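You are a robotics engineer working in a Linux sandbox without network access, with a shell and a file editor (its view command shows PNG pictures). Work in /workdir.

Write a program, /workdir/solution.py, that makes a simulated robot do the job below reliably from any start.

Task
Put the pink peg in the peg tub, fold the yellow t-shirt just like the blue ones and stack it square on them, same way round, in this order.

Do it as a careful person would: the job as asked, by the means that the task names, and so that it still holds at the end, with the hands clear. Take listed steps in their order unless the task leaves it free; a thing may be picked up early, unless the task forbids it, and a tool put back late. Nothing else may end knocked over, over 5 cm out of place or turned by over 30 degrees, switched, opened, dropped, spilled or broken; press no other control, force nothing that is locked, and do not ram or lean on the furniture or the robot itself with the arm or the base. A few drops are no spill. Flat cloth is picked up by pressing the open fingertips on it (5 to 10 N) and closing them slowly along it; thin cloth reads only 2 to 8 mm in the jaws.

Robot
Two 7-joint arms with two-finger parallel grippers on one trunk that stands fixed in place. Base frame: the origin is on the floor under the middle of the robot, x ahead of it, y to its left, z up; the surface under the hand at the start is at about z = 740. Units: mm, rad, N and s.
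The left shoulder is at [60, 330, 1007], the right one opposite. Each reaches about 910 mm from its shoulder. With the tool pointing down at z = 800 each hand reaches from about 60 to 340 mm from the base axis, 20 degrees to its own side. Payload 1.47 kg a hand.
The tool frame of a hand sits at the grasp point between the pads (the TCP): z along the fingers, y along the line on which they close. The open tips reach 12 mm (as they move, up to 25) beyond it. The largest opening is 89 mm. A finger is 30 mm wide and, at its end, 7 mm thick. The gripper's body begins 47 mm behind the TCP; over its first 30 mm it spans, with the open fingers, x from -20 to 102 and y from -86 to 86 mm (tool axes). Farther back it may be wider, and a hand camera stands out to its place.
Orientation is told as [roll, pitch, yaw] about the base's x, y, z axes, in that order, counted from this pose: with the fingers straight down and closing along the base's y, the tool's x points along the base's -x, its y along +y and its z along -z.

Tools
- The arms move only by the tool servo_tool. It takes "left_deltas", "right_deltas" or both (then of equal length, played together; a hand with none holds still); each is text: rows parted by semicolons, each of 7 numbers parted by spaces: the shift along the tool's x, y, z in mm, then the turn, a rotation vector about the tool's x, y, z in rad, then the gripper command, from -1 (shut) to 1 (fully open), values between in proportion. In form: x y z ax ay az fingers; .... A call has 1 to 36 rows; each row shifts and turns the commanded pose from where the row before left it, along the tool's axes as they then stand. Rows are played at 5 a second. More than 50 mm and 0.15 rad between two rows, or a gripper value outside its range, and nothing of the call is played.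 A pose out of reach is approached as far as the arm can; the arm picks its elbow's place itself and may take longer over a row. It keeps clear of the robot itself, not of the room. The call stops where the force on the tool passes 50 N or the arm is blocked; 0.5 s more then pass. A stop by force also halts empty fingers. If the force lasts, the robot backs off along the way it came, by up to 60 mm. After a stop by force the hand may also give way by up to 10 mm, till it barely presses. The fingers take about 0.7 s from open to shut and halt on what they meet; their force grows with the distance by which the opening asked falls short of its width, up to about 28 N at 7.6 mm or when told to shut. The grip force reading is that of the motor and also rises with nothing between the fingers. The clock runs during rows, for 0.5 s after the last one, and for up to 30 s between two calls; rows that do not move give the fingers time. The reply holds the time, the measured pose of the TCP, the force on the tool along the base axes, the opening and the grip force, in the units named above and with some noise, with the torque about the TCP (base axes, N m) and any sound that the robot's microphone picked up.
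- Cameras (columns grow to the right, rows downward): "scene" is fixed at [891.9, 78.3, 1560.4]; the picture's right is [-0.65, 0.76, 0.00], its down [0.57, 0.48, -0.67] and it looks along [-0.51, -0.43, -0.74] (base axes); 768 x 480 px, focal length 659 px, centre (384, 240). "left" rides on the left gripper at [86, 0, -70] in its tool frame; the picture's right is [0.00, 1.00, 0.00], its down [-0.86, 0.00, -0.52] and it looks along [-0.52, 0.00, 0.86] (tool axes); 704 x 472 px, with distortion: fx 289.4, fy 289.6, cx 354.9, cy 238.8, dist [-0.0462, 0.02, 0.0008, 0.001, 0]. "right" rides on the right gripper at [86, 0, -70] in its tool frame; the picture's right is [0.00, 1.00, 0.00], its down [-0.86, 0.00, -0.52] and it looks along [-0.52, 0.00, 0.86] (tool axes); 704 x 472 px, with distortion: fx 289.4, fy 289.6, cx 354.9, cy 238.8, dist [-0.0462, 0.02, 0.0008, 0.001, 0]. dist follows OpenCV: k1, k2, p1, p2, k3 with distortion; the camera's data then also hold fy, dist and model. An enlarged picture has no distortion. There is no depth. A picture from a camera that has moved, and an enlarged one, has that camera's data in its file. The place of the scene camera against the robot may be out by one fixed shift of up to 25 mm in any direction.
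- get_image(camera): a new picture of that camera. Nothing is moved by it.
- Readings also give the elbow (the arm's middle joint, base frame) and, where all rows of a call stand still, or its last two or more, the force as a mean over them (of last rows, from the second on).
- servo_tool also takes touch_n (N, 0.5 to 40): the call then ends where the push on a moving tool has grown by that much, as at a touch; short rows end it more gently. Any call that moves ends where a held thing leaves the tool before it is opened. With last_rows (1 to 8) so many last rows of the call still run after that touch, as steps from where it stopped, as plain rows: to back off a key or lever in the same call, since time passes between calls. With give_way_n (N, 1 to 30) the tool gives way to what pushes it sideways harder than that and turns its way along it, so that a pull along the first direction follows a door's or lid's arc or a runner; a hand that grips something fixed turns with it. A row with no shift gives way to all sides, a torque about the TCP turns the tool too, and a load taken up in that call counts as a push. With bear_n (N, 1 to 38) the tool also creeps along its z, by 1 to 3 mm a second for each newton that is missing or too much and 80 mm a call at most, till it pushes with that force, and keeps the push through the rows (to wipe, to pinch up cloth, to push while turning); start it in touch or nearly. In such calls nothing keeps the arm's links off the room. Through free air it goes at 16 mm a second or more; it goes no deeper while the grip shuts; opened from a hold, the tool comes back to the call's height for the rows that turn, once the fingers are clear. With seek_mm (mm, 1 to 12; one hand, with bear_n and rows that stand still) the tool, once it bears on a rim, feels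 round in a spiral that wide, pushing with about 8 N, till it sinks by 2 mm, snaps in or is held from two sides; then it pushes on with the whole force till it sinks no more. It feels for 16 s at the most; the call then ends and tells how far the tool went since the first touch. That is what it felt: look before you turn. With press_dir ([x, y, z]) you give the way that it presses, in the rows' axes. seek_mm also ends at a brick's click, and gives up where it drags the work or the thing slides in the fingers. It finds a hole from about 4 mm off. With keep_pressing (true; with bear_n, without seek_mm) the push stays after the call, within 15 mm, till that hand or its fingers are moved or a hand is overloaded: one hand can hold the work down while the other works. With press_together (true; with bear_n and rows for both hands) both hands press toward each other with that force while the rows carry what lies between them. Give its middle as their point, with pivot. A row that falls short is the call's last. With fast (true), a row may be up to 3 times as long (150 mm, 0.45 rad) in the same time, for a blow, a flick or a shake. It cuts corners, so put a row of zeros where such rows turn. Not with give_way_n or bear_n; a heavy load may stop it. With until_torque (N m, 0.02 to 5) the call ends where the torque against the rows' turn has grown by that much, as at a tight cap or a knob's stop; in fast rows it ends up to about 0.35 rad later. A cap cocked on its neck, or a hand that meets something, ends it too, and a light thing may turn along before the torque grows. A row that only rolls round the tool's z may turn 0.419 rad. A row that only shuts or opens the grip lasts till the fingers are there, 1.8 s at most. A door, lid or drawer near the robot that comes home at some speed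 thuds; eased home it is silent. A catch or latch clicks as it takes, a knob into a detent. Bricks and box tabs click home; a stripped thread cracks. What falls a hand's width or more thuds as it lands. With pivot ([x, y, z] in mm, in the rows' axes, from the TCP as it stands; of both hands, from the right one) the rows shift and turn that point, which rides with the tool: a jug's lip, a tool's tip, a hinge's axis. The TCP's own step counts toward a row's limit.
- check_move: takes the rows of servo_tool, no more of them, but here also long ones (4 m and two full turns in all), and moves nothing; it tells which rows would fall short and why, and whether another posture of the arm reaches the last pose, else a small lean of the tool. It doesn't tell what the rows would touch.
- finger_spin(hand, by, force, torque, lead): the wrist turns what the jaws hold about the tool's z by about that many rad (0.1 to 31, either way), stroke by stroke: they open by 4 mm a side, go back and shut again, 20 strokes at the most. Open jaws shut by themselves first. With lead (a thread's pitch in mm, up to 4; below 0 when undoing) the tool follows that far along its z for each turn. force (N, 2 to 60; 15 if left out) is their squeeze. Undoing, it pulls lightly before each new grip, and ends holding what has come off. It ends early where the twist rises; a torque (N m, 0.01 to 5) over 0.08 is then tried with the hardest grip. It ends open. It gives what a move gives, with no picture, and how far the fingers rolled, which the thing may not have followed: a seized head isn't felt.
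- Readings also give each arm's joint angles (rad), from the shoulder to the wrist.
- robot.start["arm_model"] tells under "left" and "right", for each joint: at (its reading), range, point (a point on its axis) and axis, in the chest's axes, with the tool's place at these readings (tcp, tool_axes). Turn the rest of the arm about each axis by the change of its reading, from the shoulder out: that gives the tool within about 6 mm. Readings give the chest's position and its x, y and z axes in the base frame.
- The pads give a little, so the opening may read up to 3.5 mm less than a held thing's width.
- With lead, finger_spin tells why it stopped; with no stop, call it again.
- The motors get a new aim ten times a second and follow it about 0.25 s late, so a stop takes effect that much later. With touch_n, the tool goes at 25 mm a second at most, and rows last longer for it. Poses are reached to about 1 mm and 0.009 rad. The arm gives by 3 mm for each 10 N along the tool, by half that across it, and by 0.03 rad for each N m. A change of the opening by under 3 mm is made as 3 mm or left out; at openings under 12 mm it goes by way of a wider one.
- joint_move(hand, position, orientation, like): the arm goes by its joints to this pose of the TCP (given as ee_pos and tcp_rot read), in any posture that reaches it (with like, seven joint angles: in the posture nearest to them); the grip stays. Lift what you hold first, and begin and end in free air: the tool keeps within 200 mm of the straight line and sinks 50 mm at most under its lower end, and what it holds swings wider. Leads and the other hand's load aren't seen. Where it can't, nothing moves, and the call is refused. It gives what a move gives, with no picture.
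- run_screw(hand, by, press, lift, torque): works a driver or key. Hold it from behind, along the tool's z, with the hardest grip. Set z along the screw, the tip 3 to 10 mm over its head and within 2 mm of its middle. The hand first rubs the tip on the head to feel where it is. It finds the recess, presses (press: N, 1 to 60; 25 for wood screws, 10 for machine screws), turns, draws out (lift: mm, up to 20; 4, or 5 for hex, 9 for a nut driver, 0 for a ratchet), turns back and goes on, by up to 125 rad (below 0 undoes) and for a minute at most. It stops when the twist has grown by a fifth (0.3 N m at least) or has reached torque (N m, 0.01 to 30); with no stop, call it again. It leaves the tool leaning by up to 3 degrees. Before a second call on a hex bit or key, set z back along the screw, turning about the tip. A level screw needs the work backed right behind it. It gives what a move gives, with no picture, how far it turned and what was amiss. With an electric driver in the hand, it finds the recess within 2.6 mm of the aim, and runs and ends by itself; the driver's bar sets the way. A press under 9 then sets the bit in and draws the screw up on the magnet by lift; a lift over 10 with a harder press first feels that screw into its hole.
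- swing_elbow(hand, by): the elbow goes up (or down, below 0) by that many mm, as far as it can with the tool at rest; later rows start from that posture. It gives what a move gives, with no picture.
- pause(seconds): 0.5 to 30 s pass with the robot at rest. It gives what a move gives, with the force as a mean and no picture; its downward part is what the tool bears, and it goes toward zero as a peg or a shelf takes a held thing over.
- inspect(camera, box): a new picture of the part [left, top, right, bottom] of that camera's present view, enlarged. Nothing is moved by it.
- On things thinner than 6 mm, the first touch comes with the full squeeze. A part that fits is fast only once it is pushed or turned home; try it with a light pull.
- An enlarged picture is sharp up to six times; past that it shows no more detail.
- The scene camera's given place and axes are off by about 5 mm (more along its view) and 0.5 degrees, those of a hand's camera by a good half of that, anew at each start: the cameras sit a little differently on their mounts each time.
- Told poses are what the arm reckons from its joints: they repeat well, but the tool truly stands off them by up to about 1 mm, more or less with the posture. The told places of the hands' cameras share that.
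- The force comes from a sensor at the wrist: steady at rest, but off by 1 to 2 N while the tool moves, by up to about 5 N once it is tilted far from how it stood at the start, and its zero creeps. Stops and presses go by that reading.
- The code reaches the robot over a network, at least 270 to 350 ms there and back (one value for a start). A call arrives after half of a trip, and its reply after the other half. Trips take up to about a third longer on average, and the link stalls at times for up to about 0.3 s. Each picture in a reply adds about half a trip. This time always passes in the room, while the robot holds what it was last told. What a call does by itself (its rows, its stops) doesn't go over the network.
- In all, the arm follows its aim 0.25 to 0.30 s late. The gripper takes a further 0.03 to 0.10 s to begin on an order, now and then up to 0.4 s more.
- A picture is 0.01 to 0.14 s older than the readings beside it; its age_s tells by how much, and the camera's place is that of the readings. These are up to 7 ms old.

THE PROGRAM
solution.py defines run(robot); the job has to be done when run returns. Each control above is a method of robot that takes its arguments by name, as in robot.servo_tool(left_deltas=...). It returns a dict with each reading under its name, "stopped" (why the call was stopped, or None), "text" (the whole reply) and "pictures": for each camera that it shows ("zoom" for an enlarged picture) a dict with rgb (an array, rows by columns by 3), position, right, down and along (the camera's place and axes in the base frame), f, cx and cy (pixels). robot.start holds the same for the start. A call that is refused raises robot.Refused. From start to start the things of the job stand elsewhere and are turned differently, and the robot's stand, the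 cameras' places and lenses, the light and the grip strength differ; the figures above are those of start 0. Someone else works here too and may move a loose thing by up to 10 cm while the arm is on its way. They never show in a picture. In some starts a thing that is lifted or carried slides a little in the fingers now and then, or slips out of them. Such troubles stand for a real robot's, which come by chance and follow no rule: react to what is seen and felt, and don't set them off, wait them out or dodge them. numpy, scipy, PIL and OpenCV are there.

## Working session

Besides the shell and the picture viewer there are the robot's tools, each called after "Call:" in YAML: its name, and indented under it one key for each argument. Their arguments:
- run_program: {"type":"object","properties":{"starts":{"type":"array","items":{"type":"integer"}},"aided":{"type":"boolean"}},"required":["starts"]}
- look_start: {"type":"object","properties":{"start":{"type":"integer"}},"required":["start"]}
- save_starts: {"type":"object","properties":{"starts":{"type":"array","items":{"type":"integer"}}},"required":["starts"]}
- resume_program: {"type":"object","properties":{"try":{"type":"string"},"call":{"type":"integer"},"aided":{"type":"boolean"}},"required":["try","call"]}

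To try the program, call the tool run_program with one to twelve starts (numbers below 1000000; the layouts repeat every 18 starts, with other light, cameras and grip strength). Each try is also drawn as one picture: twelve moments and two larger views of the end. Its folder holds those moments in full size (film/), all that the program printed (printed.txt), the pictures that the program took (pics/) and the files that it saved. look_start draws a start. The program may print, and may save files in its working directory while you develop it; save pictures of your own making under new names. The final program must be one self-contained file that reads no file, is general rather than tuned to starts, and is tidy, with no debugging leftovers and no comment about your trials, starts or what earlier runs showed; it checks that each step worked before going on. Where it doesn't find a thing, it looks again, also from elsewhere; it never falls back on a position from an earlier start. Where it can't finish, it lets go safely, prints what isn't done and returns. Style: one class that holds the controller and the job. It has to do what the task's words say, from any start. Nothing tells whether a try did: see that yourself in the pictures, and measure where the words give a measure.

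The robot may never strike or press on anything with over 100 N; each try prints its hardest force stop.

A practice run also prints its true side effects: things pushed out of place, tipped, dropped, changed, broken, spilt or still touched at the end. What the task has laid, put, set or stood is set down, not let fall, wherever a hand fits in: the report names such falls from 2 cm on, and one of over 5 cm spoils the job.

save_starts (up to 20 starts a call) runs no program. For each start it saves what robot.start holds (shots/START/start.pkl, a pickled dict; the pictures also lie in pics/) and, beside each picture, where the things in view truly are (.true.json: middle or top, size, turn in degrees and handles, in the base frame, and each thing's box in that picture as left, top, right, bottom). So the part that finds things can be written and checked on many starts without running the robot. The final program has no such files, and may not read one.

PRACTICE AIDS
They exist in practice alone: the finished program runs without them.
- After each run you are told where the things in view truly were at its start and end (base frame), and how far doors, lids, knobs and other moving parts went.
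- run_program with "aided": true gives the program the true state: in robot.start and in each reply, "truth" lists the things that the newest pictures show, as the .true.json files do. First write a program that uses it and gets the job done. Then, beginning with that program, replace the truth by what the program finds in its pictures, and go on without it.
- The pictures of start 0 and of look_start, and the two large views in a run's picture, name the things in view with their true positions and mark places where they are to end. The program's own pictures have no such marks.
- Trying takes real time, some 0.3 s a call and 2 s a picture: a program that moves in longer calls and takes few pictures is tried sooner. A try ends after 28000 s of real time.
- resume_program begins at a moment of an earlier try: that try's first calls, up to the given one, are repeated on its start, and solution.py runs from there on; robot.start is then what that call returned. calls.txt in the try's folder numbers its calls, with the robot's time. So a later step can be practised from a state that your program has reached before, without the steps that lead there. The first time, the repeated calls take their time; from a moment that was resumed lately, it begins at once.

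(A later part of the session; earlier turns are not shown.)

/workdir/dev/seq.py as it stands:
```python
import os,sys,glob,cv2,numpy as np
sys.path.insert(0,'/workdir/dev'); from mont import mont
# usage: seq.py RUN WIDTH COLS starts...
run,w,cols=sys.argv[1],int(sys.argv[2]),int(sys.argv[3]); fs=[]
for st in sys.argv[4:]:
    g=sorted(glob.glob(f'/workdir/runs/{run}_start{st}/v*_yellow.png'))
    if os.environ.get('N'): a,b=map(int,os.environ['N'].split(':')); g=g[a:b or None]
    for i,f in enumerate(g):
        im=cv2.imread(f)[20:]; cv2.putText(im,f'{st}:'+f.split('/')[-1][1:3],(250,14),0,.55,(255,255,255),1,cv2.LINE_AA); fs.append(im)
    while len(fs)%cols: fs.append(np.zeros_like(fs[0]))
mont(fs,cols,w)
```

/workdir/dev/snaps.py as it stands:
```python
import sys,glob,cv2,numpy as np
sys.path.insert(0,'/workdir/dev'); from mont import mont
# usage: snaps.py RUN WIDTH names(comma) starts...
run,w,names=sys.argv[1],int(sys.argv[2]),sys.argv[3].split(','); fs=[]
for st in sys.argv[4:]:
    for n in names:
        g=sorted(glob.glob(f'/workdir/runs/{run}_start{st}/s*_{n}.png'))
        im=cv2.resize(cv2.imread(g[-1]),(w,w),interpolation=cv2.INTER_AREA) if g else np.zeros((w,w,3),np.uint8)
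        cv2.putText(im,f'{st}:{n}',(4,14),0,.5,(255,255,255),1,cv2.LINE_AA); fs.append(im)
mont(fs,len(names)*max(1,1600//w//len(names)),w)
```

View /tmp/m.png

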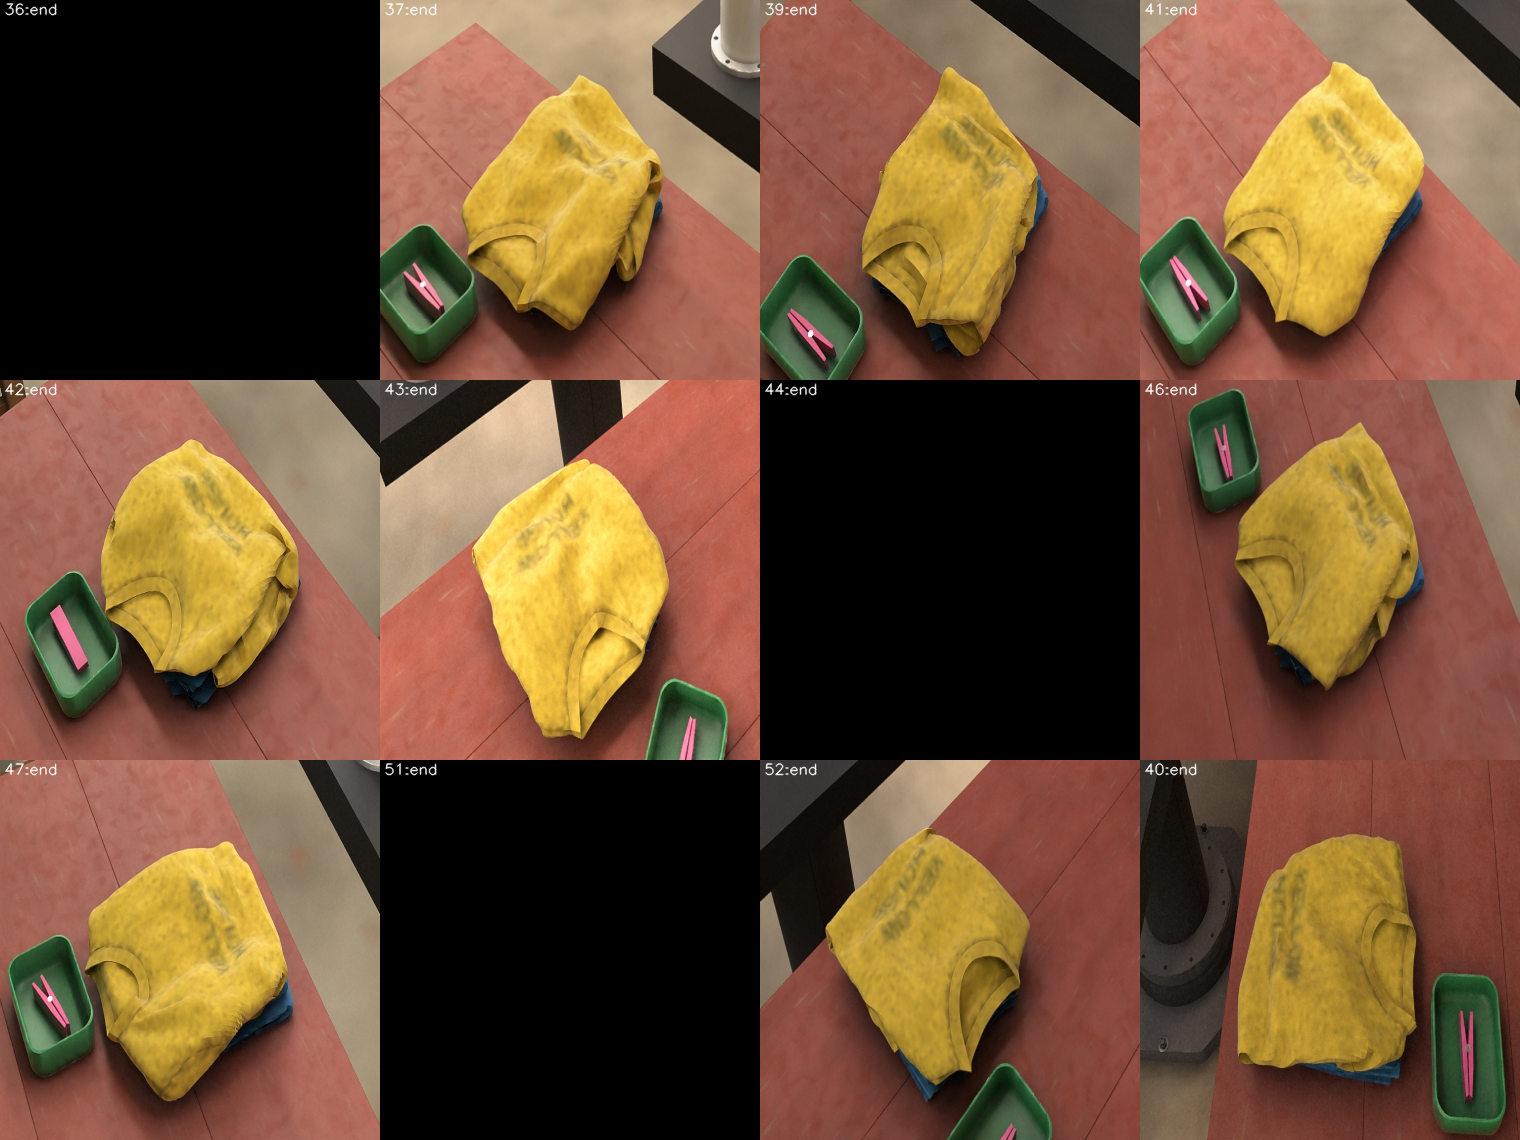

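```bash
cd /workdir; N=-6:0 python3 dev/seq.py 023 260 6 37 39 41 42 43 46; cp /tmp/m.png /tmp/m1.png;  N=-6:0 python3 dev/seq.py 023 260 6 47 52 40 44 36; cp /tmp/m.png /tmp/m2.png; grep -h RESULT runs/023_start41/log.txt
```

```text
RESULT u -94 115 (90)  v -14 242 (221) fill 0.89 print True {'name': 'yellow t-shirt', 'centre': [515.0, -177.0, 795.0], 'corners': [[424.0, -276.0, 803.0], [648.0, -256.0, 783.0], [628.0, -73.0, 768.0], [424.0, -94.0, 803.0]], 'top_z': 821.0, 'own_corners': [[581.0, -132.0, 788.0], [560.0, -237.0, 785.0], [572.0, -238.0, 782.0], [578.0, -152.0, 789.0]], 'lies_open': 0.33, 'neck': [653.0, -175.0, 777.0]}
```

View /tmp/m1.png

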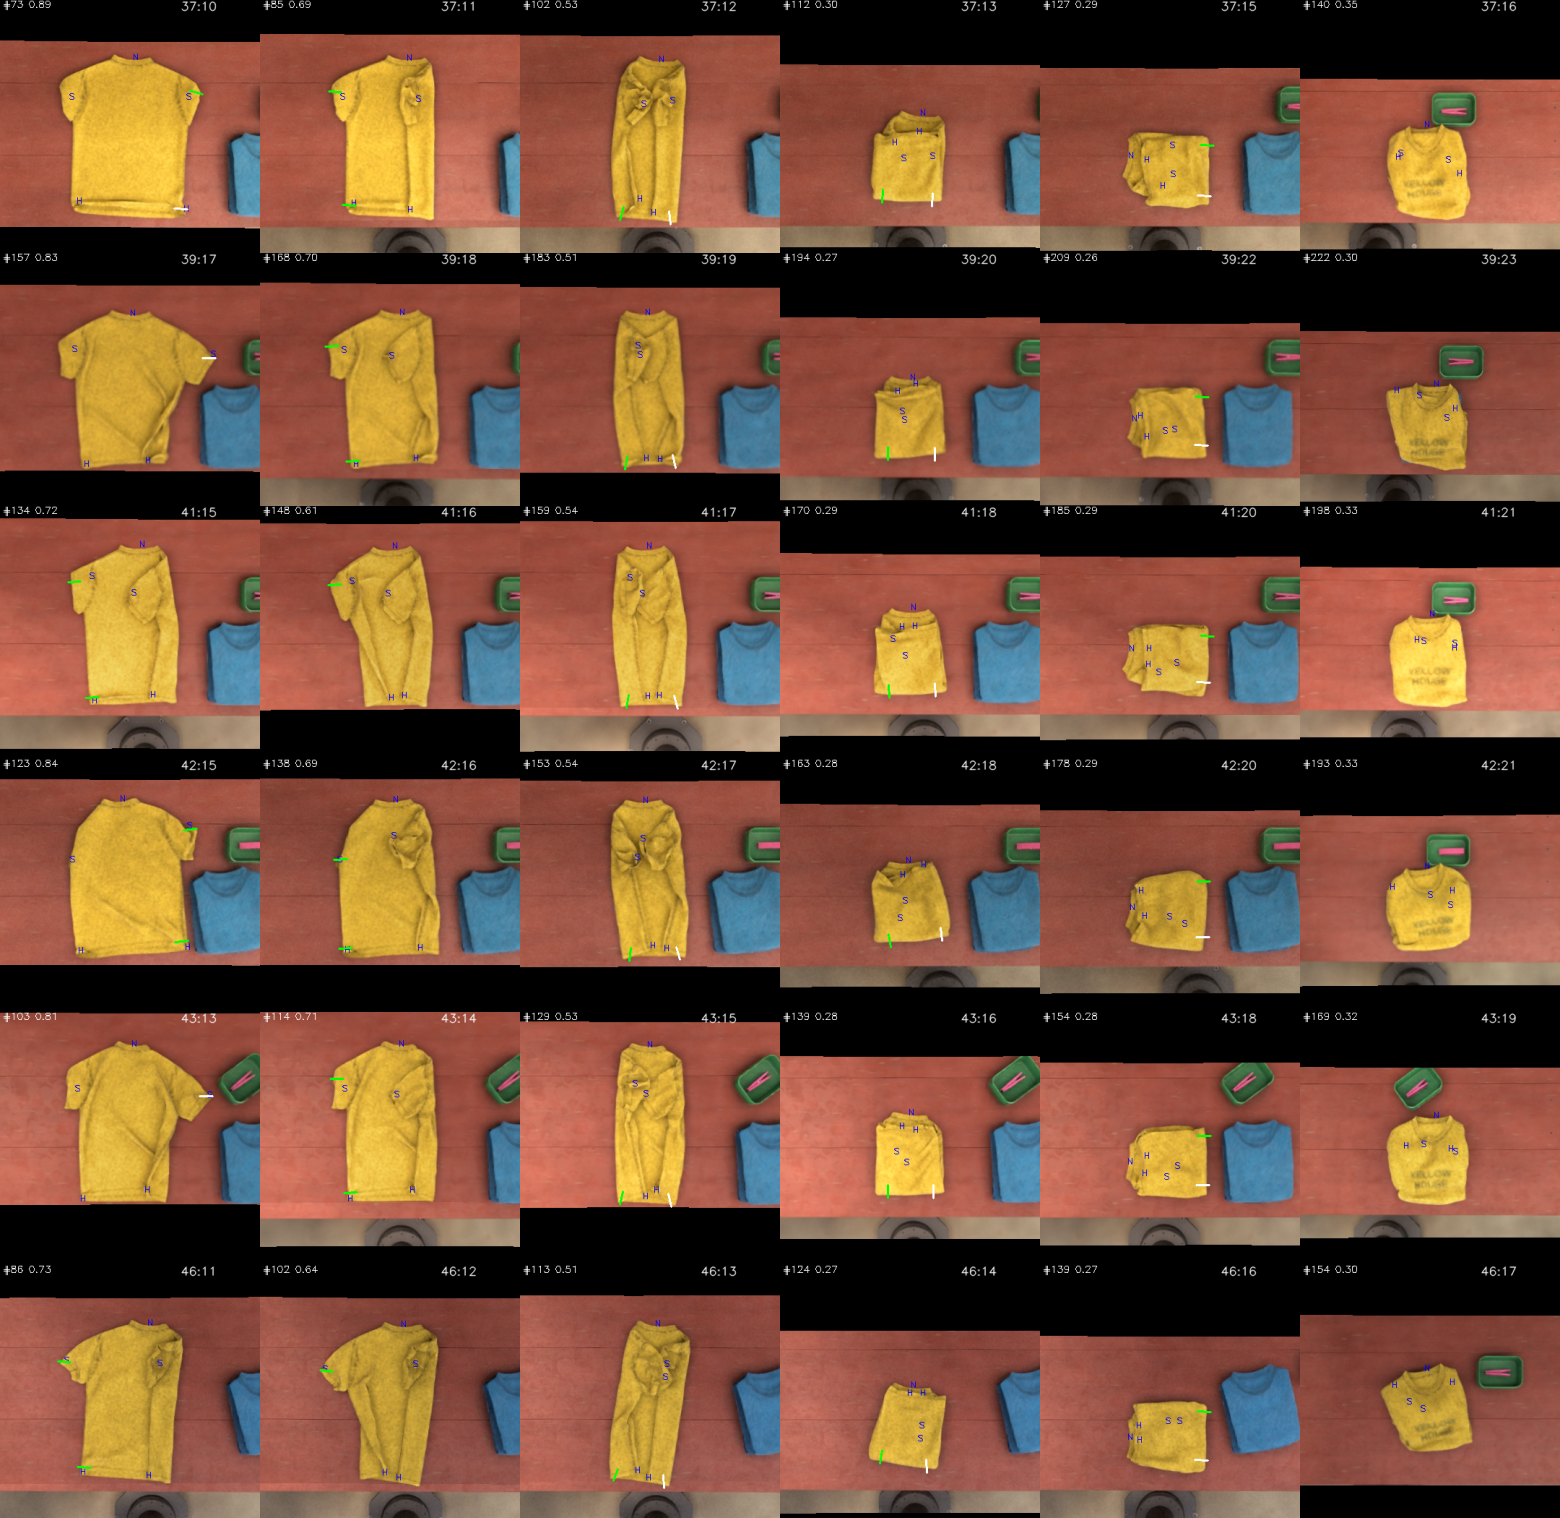

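View /tmp/m2.png

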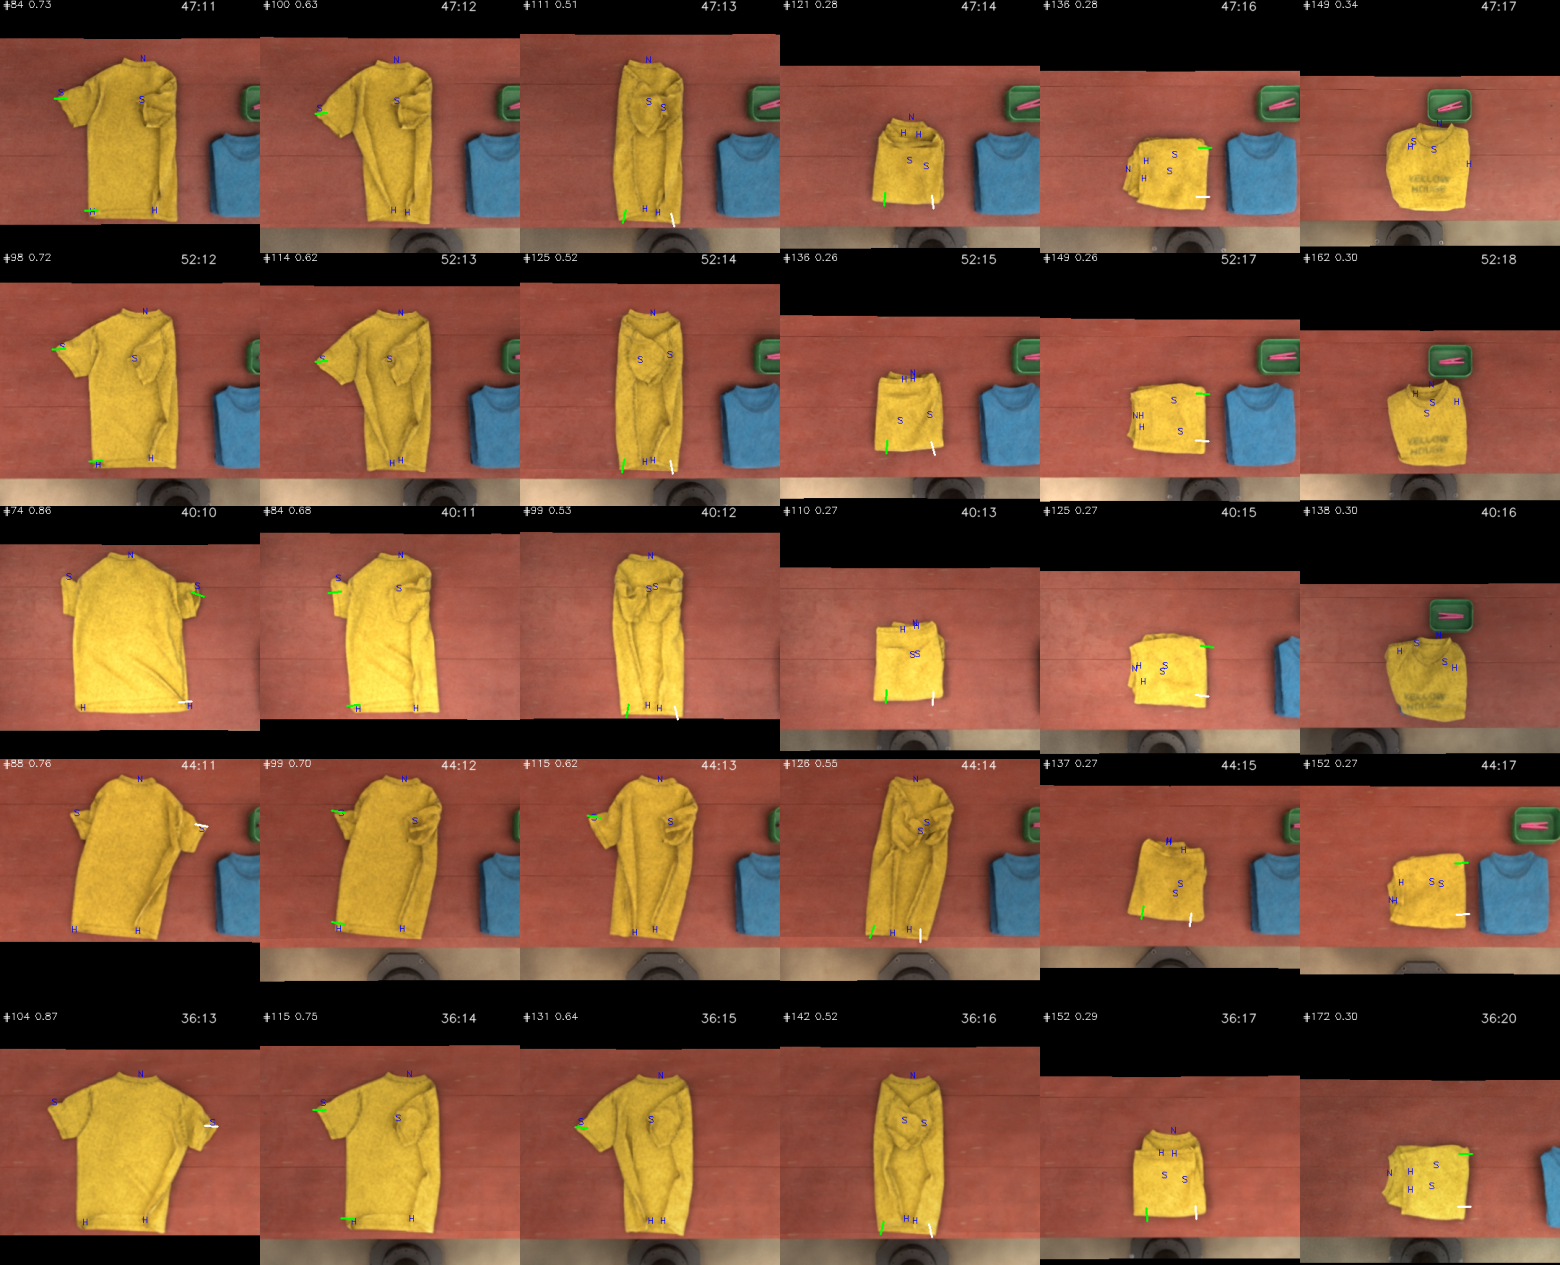

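```bash
cd /workdir; python3 dev/snaps.py 023 380 towed,ready,down,end 42 43 46
```

```text
(no output)
```

View /tmp/m.png

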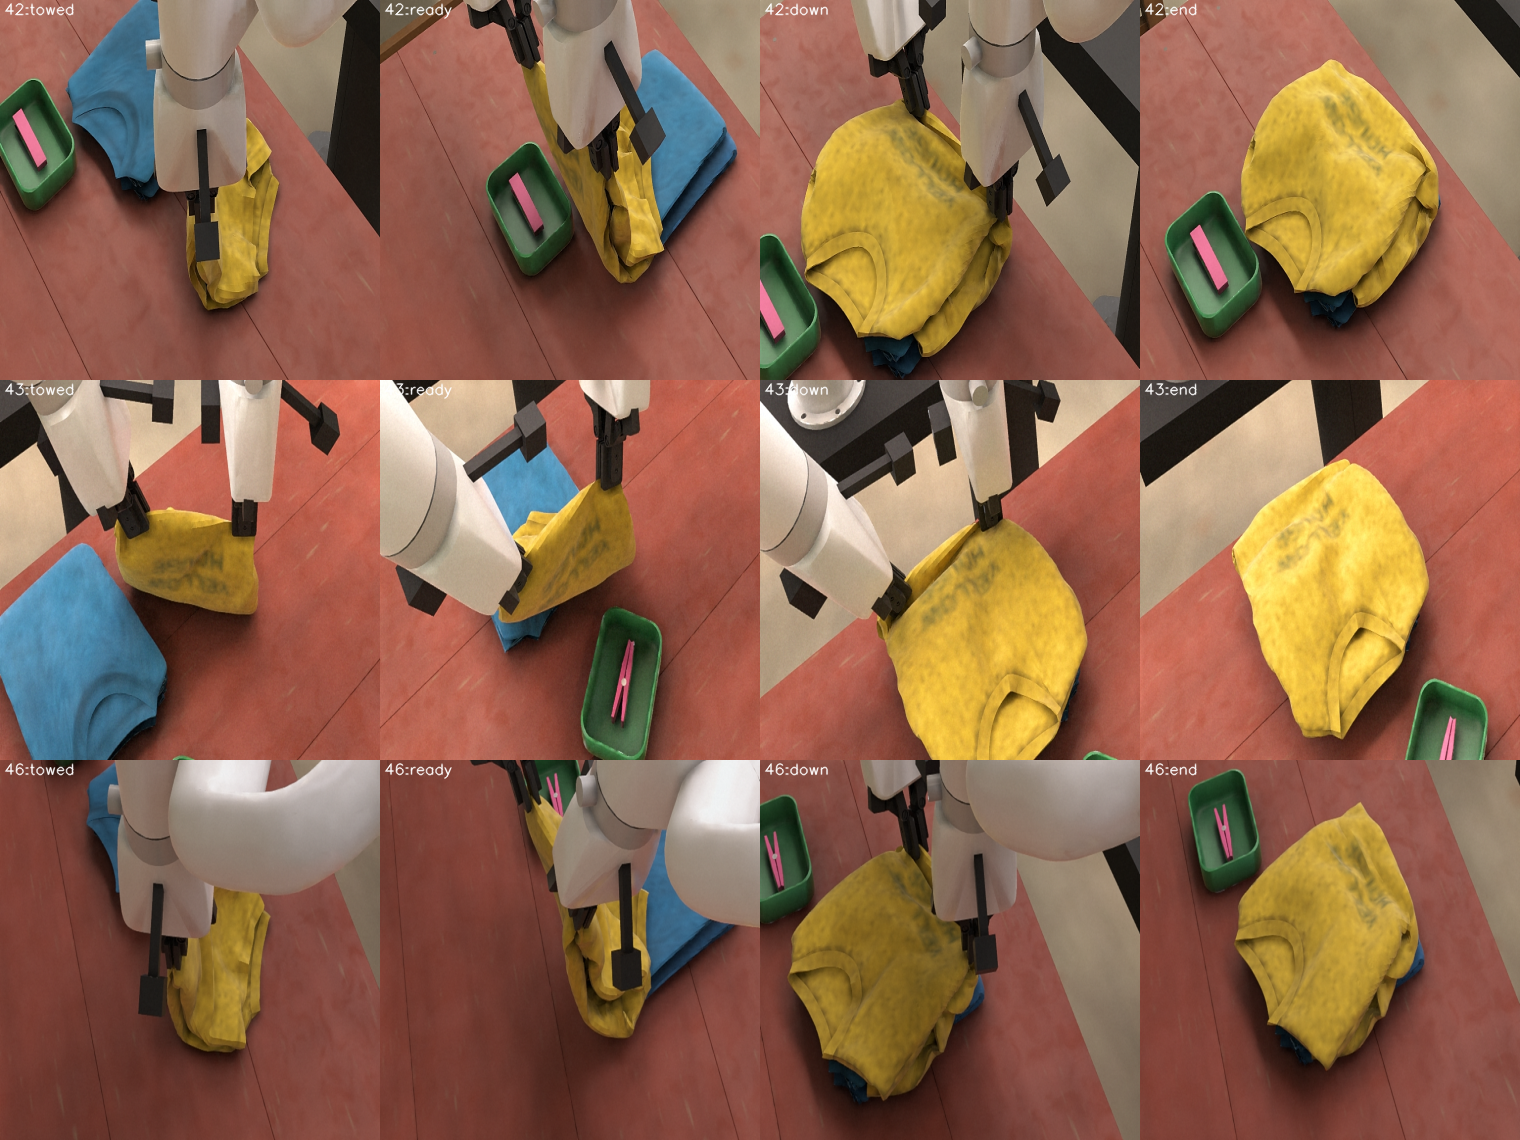

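```bash
cd /workdir; ls runs | tail -25 | tr '\n' ' '; for r in 015 016 017 018 019; do echo; echo $r; ls runs/${r}_*/ | tr '\n' ' '; grep -E "PINCH|TROUBLE|RESULT" runs/${r}_*/log.txt | cut -c1-200; done; cat dev/one.py; cat dev/exp_014.py
```

```text
014_start28 014_start29 014_start31 014_start33 014_start34 015_start22 016_start22 017_start22 018_start22 019_start22 020_start22 021_start22 022_start22 023_start36 023_start37 023_start39 023_start40 023_start41 023_start42 023_start43 023_start44 023_start46 023_start47 023_start51 023_start52 
015
calls.txt film film.png log.txt pics printed.txt s01_pinch.png s02_lift.png s03_over.png s04_down.png s05_pinch.png s06_lift.png s07_over.png s08_down.png s09_end.png solution.py v01_blue.png v02.pkl v02_yellow.png v03.pkl v03_yellow.png v04.pkl v04_yellow.png   PINCH {'left': [423.96, 64.94, 745.0, 4.69, 0.0, 0.0], 'right': [420.72, -66.16, 750.0, 4.69, 0.01, 0.45]}
  PINCH {'left': [393.33, 13.54, 750.0, 3.15, 0.45, 0.0], 'right': [534.34, 14.16, 745.0, 3.15, 0.0, 0.0]}
RESULT u -126 118 (91)  v 20 240 (223) fill 0.83 print True {'name': 'yellow t-shirt', 'centre': [489.0, -203.0, 754.0], 'corners': [[397.0, -294.0, 746.0], [586.0, -317.0, 766.0], [565.0, -77.0, 762.

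016
calls.txt film film.png log.txt pics printed.txt s01_pinch.png s02_lift.png s03_over.png s04_down.png s05_pinch.png s06_lift.png s07_over.png s08_down.png s09_end.png solution.py v01_blue.png v02.pkl v02_yellow.png v03.pkl v03_yellow.png v04.pkl v04_yellow.png   PINCH {'left': [600.28, 60.78, 745.0, 4.69, 0.0, 0.0], 'right': [597.13, -70.32, 750.0, 4.69, 0.01, 0.45]}
  PINCH {'left': [395.64, 208.68, 750.0, 3.3, 0.44, 0.07], 'right': [523.13, 228.69, 745.0, 3.3, 0.06, 0.08]}
RESULT u -84 120 (91)  v -60 226 (223) fill 0.77 print True {'name': 'yellow t-shirt', 'centre': [401.0, -186.0, 745.0], 'corners': [[585.0, -288.0, 757.0], [602.0, -116.0, 753.0], [285.0, -92.0, 698.

017
calls.txt film film.png log.txt pics printed.txt s01_pinch.png s02_lift.png s03_over.png s04_down.png s05_pinch.png s06_lift.png s07_over.png s08_down.png s09_end.png solution.py v01.pkl v01_yellow.png v02.pkl v02_yellow.png v03.pkl v03_yellow.png   PINCH {'left': [581.8, 44.5, 750.0, 1.55, -0.01, -0.45], 'right': [579.16, -73.51, 745.0, 1.55, 0.0, 0.0]}
  PINCH {'left': [531.61, 6.43, 745.0, 3.17, 0.0, 0.0], 'right': [421.51, 3.39, 750.0, 3.17, 0.45, 0.01]}
RESULT u -84 86 (91)  v -26 220 (223) fill 0.86 print True {'name': 'yellow t-shirt', 'centre': [456.0, -210.0, 758.0], 'corners': [[362.0, -250.0, 781.0], [591.0, -289.0, 753.0], [558.0, -112.0, 755.

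018
calls.txt film film.png log.txt pics printed.txt s01_down.png s02_turned.png s03_pinch.png s04_over.png s05_down.png s06_end.png solution.py v01.pkl v01_yellow.png v02.pkl v02_yellow.png v03.pkl v03_yellow.png   PINCH {'left': [422.72, 45.56, 750.0, 1.55, -0.01, -0.45], 'right': [420.19, -67.45, 745.0, 1.55, 0.0, 0.0]}
  PINCH {'left': [533.13, -54.73, 745.0, 3.03, 0.0, -0.0], 'right': [396.79, -40.07, 750.0, 3.03, 0.45, -0.05]}
RESULT u -104 132 (91)  v 4 218 (223) fill 0.82 print True {'name': 'yellow t-shirt', 'centre': [467.0, -191.0, 755.0], 'corners': [[392.0, -316.0, 755.0], [582.0, -262.0, 747.0], [561.0, -88.0, 751.0

019
calls.txt film film.png log.txt pics printed.txt s01_pinch.png s02_up.png s03_over.png s04_down.png s05_turned.png s06_pinch2.png s07_hang.png s08_down2.png s09_end.png solution.py v01.pkl v01_yellow.png v02.pkl v02_yellow.png v03.pkl v03_yellow.png   PINCH {'left': [441.61, -93.44, 750.0, 3.12, 0.45, -0.01], 'right': [576.64, -96.46, 745.0, 3.12, 0.0, 0.0]}
  PINCH {'left': [571.33, 231.11, 743.0, 3.06, -0.01, -0.1], 'right': [556.97, 54.91, 743.0, 3.06, 0.01, 0.1]}
RESULT u -104 106 (91)  v 22 218 (223) fill 0.88 print True {'name': 'yellow t-shirt', 'centre': [482.0, -214.0, 754.0], 'corners': [[396.0, -295.0, 760.0], [595.0, -298.0, 742.0], [582.0, -88.0, 749.
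import sys,glob,cv2,numpy as np
sys.path.insert(0,'/workdir/dev'); from mont import mont
# usage: one.py RUNDIR WIDTH COLS : all snaps and yellow views in time order
import os
d,w,cols=sys.argv[1],int(sys.argv[2]),int(sys.argv[3]); d=glob.glob(f'/workdir/runs/{d}*')[0]
g=sorted(glob.glob(d+'/s[0-9]*.png'))+sorted(glob.glob(d+'/v*_yellow.png')); fs=[]
for f in g:
    im=cv2.imread(f)
    if '/v' in f[-16:]: im=im[110:330,70:290]
    im=cv2.resize(im,(w,w),interpolation=cv2.INTER_AREA if im.shape[0]>w else cv2.INTER_CUBIC); cv2.putText(im,os.path.basename(f)[:-4],(4,14),0,.5,(255,255,255),1,cv2.LINE_AA); fs.append(im)
mont(fs,cols,w)
STARTS = [18, 22, 23, 25, 26, 28, 31, 34, 29, 19, 33, 24]
class Exp(Dev):
    def hem_corners(s, mask, hem):
        if s.hem != 'across': return super().hem_corners(mask, hem)
        o = s.outline(mask); u, v = s.local(o, hem).T; out = []
        for side in (1, -1):
            cu = s.local(o[np.argmax(np.where(v < 100, side*u-v, -1e3))], hem)[0] - side*18
            out.append(s.world(hem, cu, v[abs(u-cu) < 4].min()+9))
        return out
    def hem_poses(s, mask, hem, last, change):
        return super().hem_poses(mask, hem, last, change, PI/2-0.15 if s.hem == 'across' else PI/4)
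    def lay_hem(s, span, turns):
        s.log('  turns', turns, span)
        if s.hem == 'mirror': turns = {LEFT: -PI/4+0.1, RIGHT: 5*PI/4-0.1}
        end = np.array([s.edge+45, max(0, s.free_from(45)+span/2)])
        P = lambda d, z: s.pair(end+(d, 0), PI/2, span, TABLE+z, turns)
        s.move(P(80, 470), {'rows': 2}); s.snap('hang', size=560)
        if 'shake' in s.way:
            base = {h: s.leaning(h, P(170, 520)[h][:2], TABLE+520, P(170, 520)[h][3]) for h in HANDS}
            Q = lambda d, z: {**{h: base[h]+np.array([d, 0, z, 0, 0, 0]) for h in HANDS}, 'pace': 140}
            s.move(Q(-110, -50), {'rows': 2}, Q(0, 0), Q(-110, -50), Q(0, 0), Q(-110, -50), Q(0, 0), Q(-110, -50), {'rows': 6}, fast=True)
            s.check_hold(HANDS); s.snap('shaken', size=560)
        if 'fling' not in s.way: return s.lay(span, turns, 45, 45)
        far = min(s.farthest(end, span, turns, 560) - 40, 330)
        top = P(far, 480)
        Q = lambda d, z: {h: top[h]+np.array([d-far, 0, z-480, 0, 0, 0]) for h in HANDS}
        s.move(Q(far-330, 465), {'rows': 4})
        s.move({**Q(far, 480), 'pace': 120}, {**Q(far-60, 250), 'pace': 130}, fast=True)
        s.snap('flung', [*(end+(400, 0)), 800], size=600)
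        s.move({**P(45, 45), 'pace': 35}, {**P(0, 9), 'pace': 30})
        return s.end_lay()
def run(robot):
    s = Exp(robot); k = STARTS.index(s.start)
    s.hem = ['mirror', 'across', 'diag'][k % 3]; s.way = ['slow', 'shake', 'fling', 'shake+fling'][k % 4]
    s.log('VARIANT', s.hem, s.way)
    try:
        s.survey()
        pile, size = s.find_pile(); s.log('PILE', pile, size)
        s.log('PEG', s.put_peg_away())
        flat = s.spread(); s.log('FLAT', s.n, flat and flat[1])
        if flat:
            try:
                frame = s.fold(*flat, size)
                s.stack(frame)
                s.measure(pile, size)
            except RuntimeError as e:
                s.recover(e)
    except Exception:
        s.log('CRASH', traceback.format_exc())
```

```bash
cd /workdir; python3 dev/one.py 016 260 6; cp /tmp/m.png /tmp/a.png; python3 dev/one.py 017 260 6; cp /tmp/m.png /tmp/b.png; python3 -c "
import cv2,numpy as np
a,b=cv2.imread('/tmp/a.png'),cv2.imread('/tmp/b.png'); cv2.imwrite('/tmp/m.png',np.vstack([a,b]))"; sed -n '/^class Exp/,$p' runs/017_start22/solution.py
```

```text
(no output)
```

View /tmp/m.png

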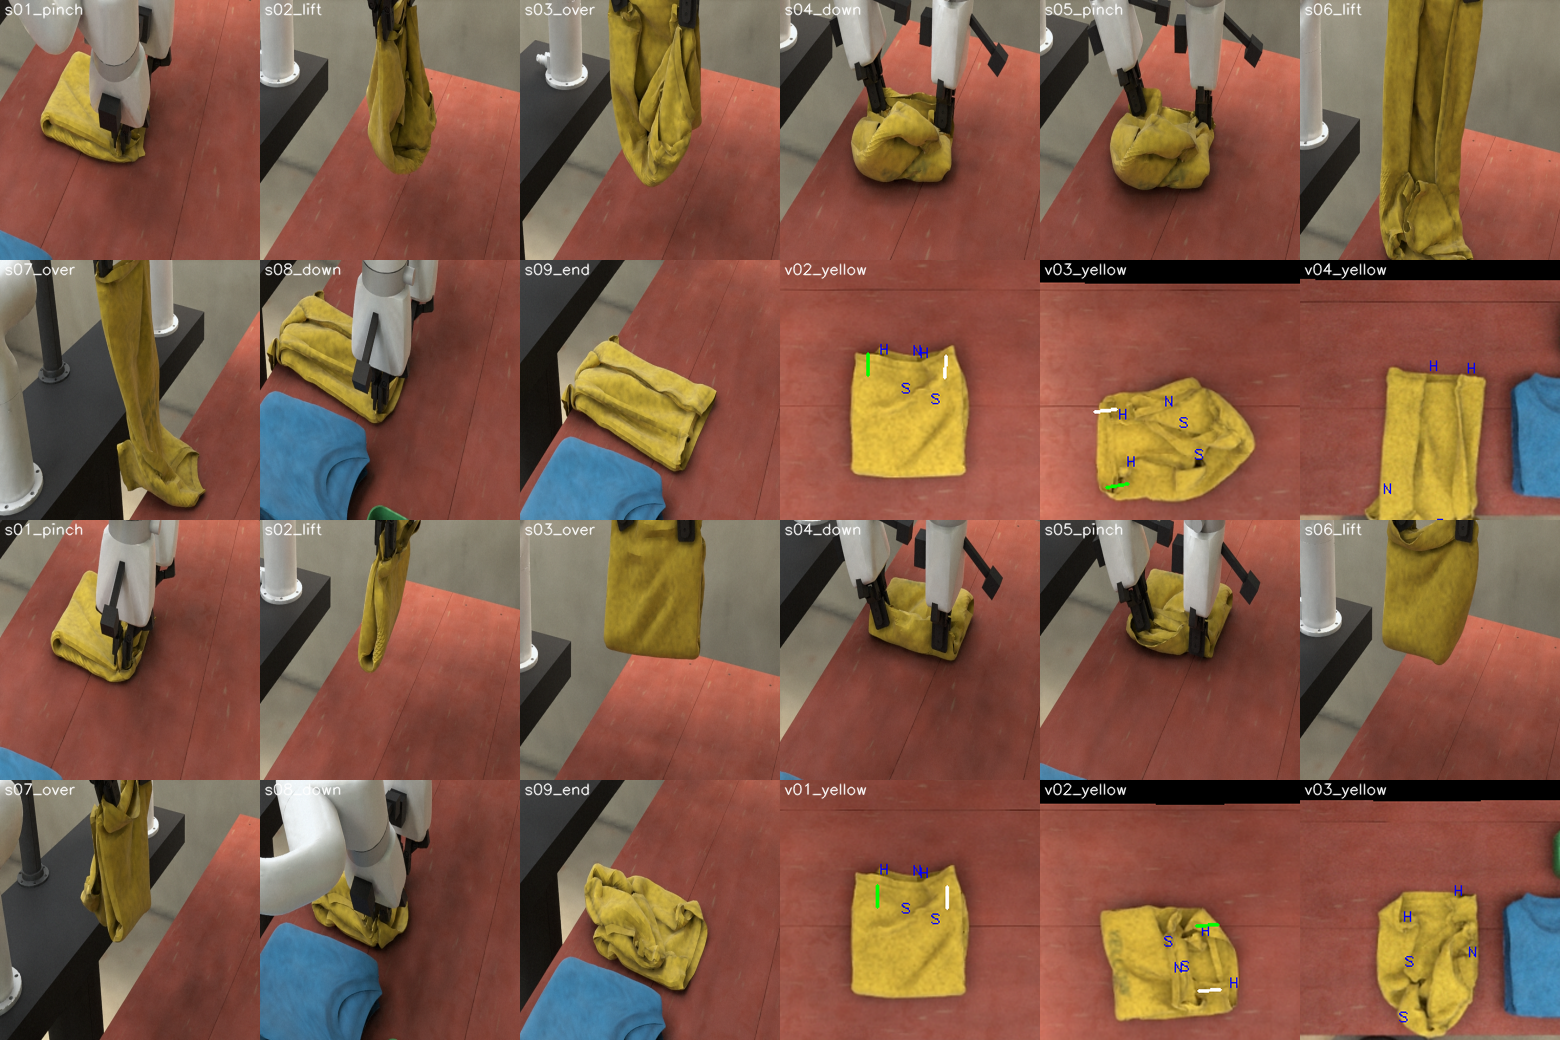

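```bash
cd /workdir; N=0:8 python3 dev/seq.py 023 200 8 37 39 41 42 43 46 51
```

```text
(no output)
```

View /tmp/m.png

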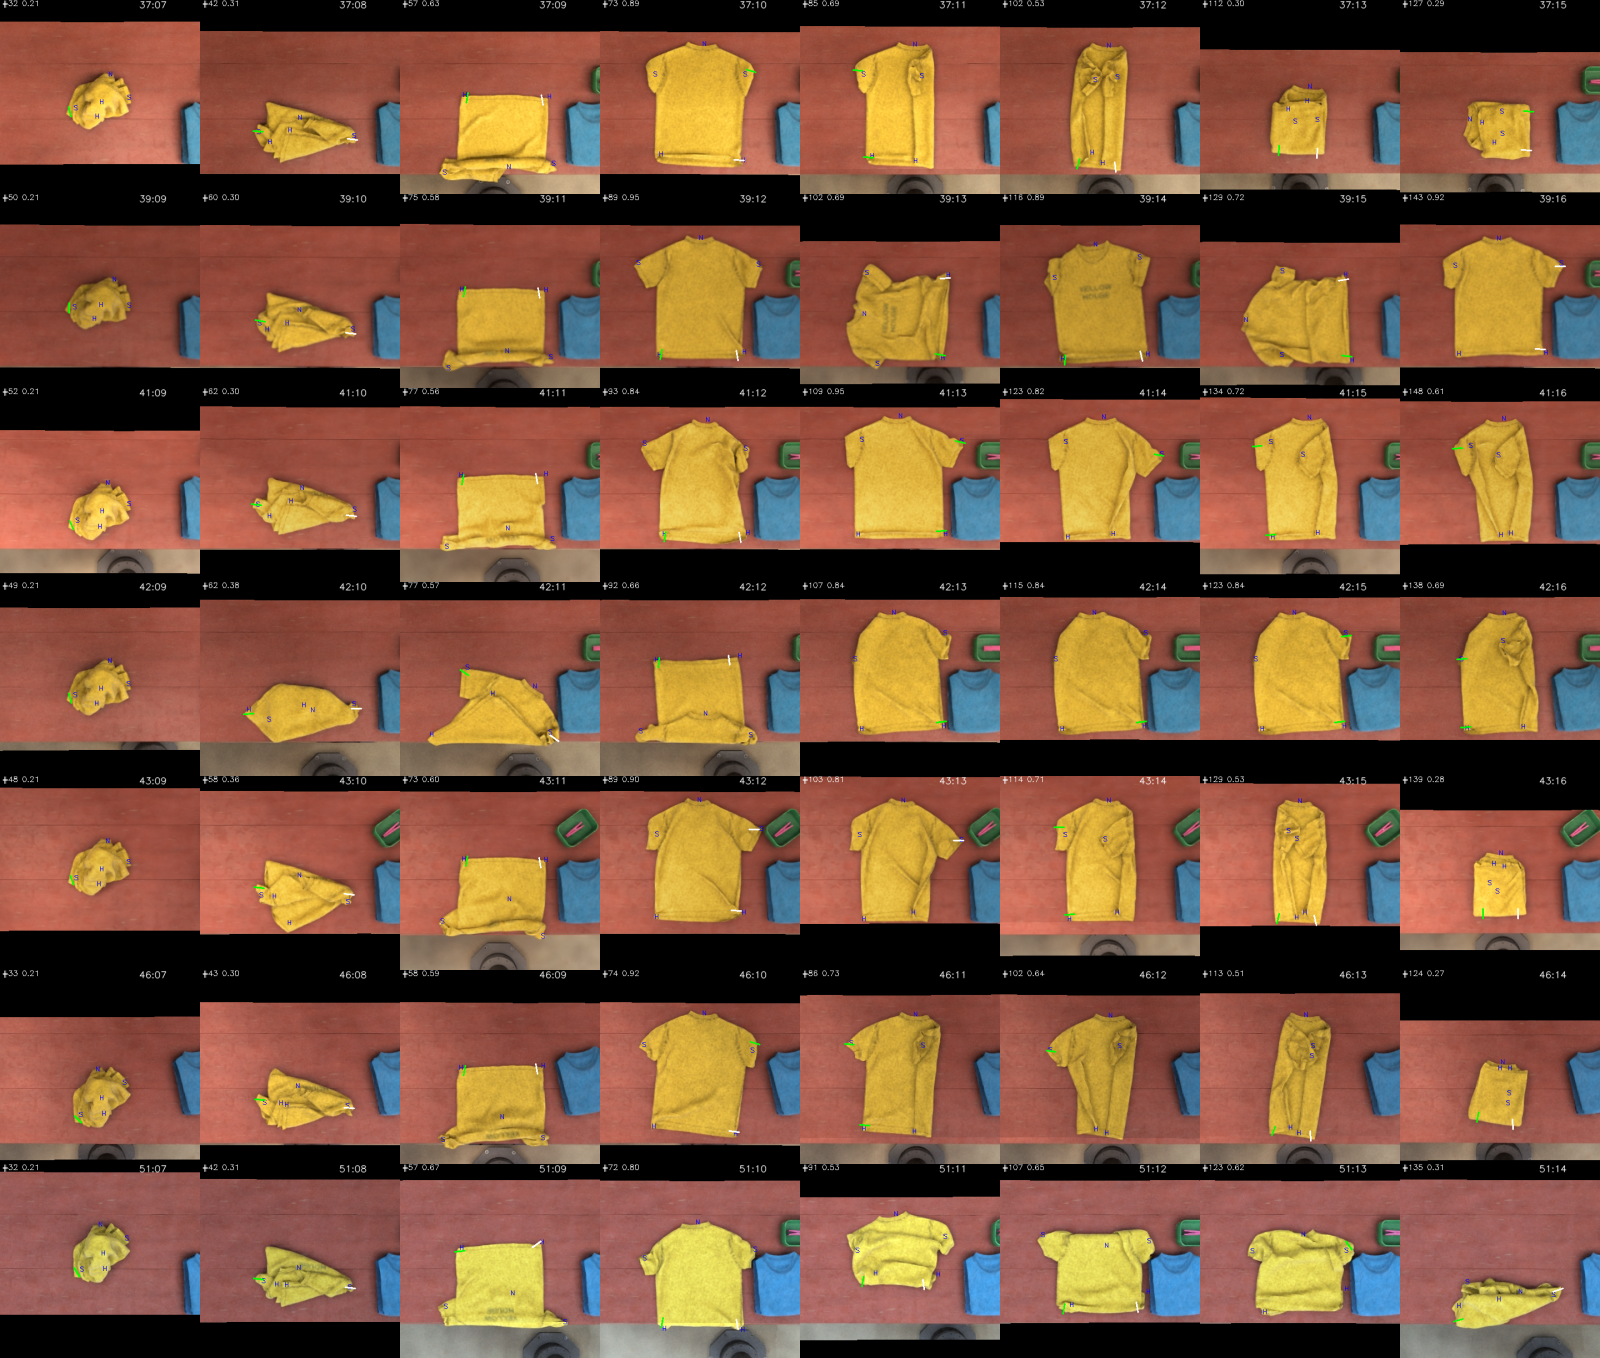

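```bash
cd /workdir; for s in 47 43 39 44; do echo "=== $s"; grep -B5 "TROUBLE" runs/023_start$s/log.txt | grep -v truth | sed 's/ j\[[^]]*\]//g' | cut -c1-190; done
```

```text
=== 47
  PINCH {'left': [685.8, 362.25, 743.0, 3.16, 0.0, 0.0]}
#91 joint 741/208 [511 461 990] f[ 0.  -0.3 -0.2] w30.4 [ 510 -462  989] f[0.2 0.2 0.3] w30.4 
#92 servo 746/212 [685 365 774] f[ 0.3 -0.2  0.1] w35.2 [ 510 -462  989] f[ 0.1 -0.1 -0.5] w30.4 
#93 servo 754/214 [688 362 742] f[-0.1  0.   1.2] w35.2 [ 510 -462  989] f[ 0.1 -0.1 -0.2] w30.4 ['stopped in row 7 (left hand): touch']
#94 servo 763/216 [688 361 741] f[-0.5 -1.3  5.9] w0.0 [ 510 -462  989] f[ 0.  -0.1 -0.2] w30.4 
  TROUBLE the cloth is not in the hand
=== 43
#15 servo 22/27 [511 462 990] f[ 0.  -0.1  0.1] w88.8 [672 -87 855] f[-0.1 -0.3  0.9] w60.0 
#17 servo 24/30 [511 462 990] f[-0.3 -0.1 -0.1] w88.8 [671 -87 771] f[ 0.1 -0.1 -0.1] w42.7 
#18 servo 26/32 [511 462 990] f[-0.3  0.1  0.2] w88.8 [671 -87 743] f[ 0.  -0.1  0.1] w42.7 
#19 servo 27/33 [511 462 990] f[-0.2  0.   0.1] w88.8 [672 -87 743] f[ 0.1 -0.1  0. ] w0.0 
#20 servo 29/35 [511 462 990] f[-0.5  0.2  0.2] w88.8 [671 -88 908] f[ 0.1 -0.2 -0.7] w0.0 
  TROUBLE the peg is not in the hand
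--
  PINCH {'right': [765.23, -150.22, 744.0, 3.11, 0.1, -0.0]}
#96 joint 904/220 [510 462 990] f[0.  0.1 0.2] w88.3 [ 510 -462  990] f[-0.1  0.1  0.3] w30.0 
#97 servo 908/224 [510 462 990] f[-0.1  0.   0.1] w88.3 [ 764 -150  776] f[-0.2  0.1  0.3] w36.0 
#98 servo 910/226 [510 462 990] f[0.  0.1 0.1] w88.3 [ 765 -150  767] f[-0.4 -0.4  1.2] w36.0 ['stopped in row 4 (right hand): touch']
#99 servo 912/227 [510 462 990] f[-0.1  0.1  0.1] w88.3 [ 767 -151  766] f[-0.3 -1.   4.9] w0.0 
  TROUBLE the cloth is not in the hand
=== 39
#15 servo 27/33 [511 461 990] f[ 0.1 -0.2  0.4] w88.8 [619 -20 853] f[ 0.  -0.3  0.1] w60.0 
#17 servo 30/35 [511 461 990] f[ 0.  -0.4  0.4] w88.8 [620 -18 773] f[ 0.  -0.1  0.1] w43.9 
#18 servo 32/38 [511 461 990] f[ 0.2 -0.3  0.3] w88.8 [619 -18 743] f[ 0.  -0.1  0. ] w43.9 
#19 servo 33/39 [511 461 990] f[ 0.1 -0.2  0.3] w88.8 [619 -18 743] f[ 0.1 -0.1  0.1] w0.0 
#20 servo 35/41 [511 461 990] f[ 0.2 -0.5  0.2] w88.8 [620 -19 907] f[ 0.1  0.1 -0.6] w0.0 
  TROUBLE the peg is not in the hand
--
  PINCH {'right': [697.62, -144.29, 743.0, 3.13, 0.0, -0.0]}
#150 joint 1538/406 [511 461 990] f[ 0.4 -0.1  0. ] w88.3 [ 510 -461  991] f[-0.1 -0.3  0.3] w29.5 
#151 servo 1543/410 [511 461 990] f[ 0.7 -0.3  0.5] w88.3 [ 696 -144  773] f[-0.1 -0.1  0.4] w35.5 
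#152 servo 1555/413 [511 461 990] f[ 0.6 -0.4  0.4] w88.3 [ 698 -144  743] f[ 0.2 -0.2  1.2] w35.5 ['stopped in row 7 (right hand): touch']
#153 servo 1570/415 [511 461 990] f[ 0.9 -0.3  0.4] w88.3 [ 699 -143  743] f[-0.4  0.9  5.4] w0.0 
  TROUBLE the cloth is not in the hand
=== 44
  PINCH {'right': [785.21, -162.07, 744.49, 2.97, 0.15, -0.03]}
#81 joint 735/188 [511 462 990] f[ 0.1  0.4 -0.1] w88.8 [ 510 -463  990] f[ 0.3  0.1 -0.1] w30.0 
#82 servo 738/193 [511 462 990] f[ 0.3  0.3 -0.2] w88.8 [ 787 -161  776] f[0.4 0.1 0. ] w35.9 
#83 servo 748/195 [511 462 990] f[0.  0.4 0.1] w88.8 [ 786 -163  743] f[ 0.5 -0.2  0.9] w35.9 ['stopped in row 8 (right hand): touch']
#84 servo 755/197 [510 462 990] f[ 0.2  0.6 -0.1] w88.8 [ 788 -161  743] f[0.1 1.5 5.3] w0.0 
  TROUBLE the cloth is not in the hand
--
  PINCH {'left': [811.5, 193.34, 745.47, 2.97, 0.25, -0.04]}
#106 joint 894/247 [511 460 990] f[0.2 0.2 0. ] w30.3 [ 511 -462  989] f[ 0.3  0.4 -0.3] w30.3 
#107 servo 897/251 [815 195 780] f[0.2 0.6 1.5] w36.3 [ 511 -462  989] f[ 0.4  0.  -0.3] w30.3 
#108 servo 907/254 [811 194 746] f[-0.1  0.9  0.7] w36.3 [ 511 -462  989] f[ 0.3  0.  -0.1] w30.3 ['stopped in row 8 (left hand): touch']
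#109 servo 917/255 [813 192 745] f[-0.1 -0.4  5.2] w0.4 [ 511 -462  989] f[ 0.5  0.1 -0.3] w30.3 
  TROUBLE the cloth is not in the hand
--
  PINCH {'left': [670.19, -147.33, 745.0, 3.17, 0.2, -0.15], 'right': [528.1, -150.66, 750.0, 3.17, 0.45, 0.01]}
#153 joint 1367/365 [510 462 990] f[-0.1  0.5  0.3] w88.8 [ 511 -462  990] f[-0.1  0.1 -1. ] w88.8 
#154 servo 1378/370 [ 671 -148  774] f[0.4 0.3 0.3] w35.5 [ 527 -151  780] f[-0.2  0.  -0.7] w35.5 
#155 servo 1392/372 [ 671 -147  757] f[0.4 0.5 1.9] w35.5 [ 527 -151  759] f[-0.2  0.4 -0.5] w35.5 ['stopped in row 6 (left hand): touch']
#156 servo 1427/375 [ 673 -149  752] f[0.  2.  5.6] w0.0 [ 533 -149  754] f[-0.7  1.6  6.6] w5.5 
  TROUBLE the cloth is not in the hand
```

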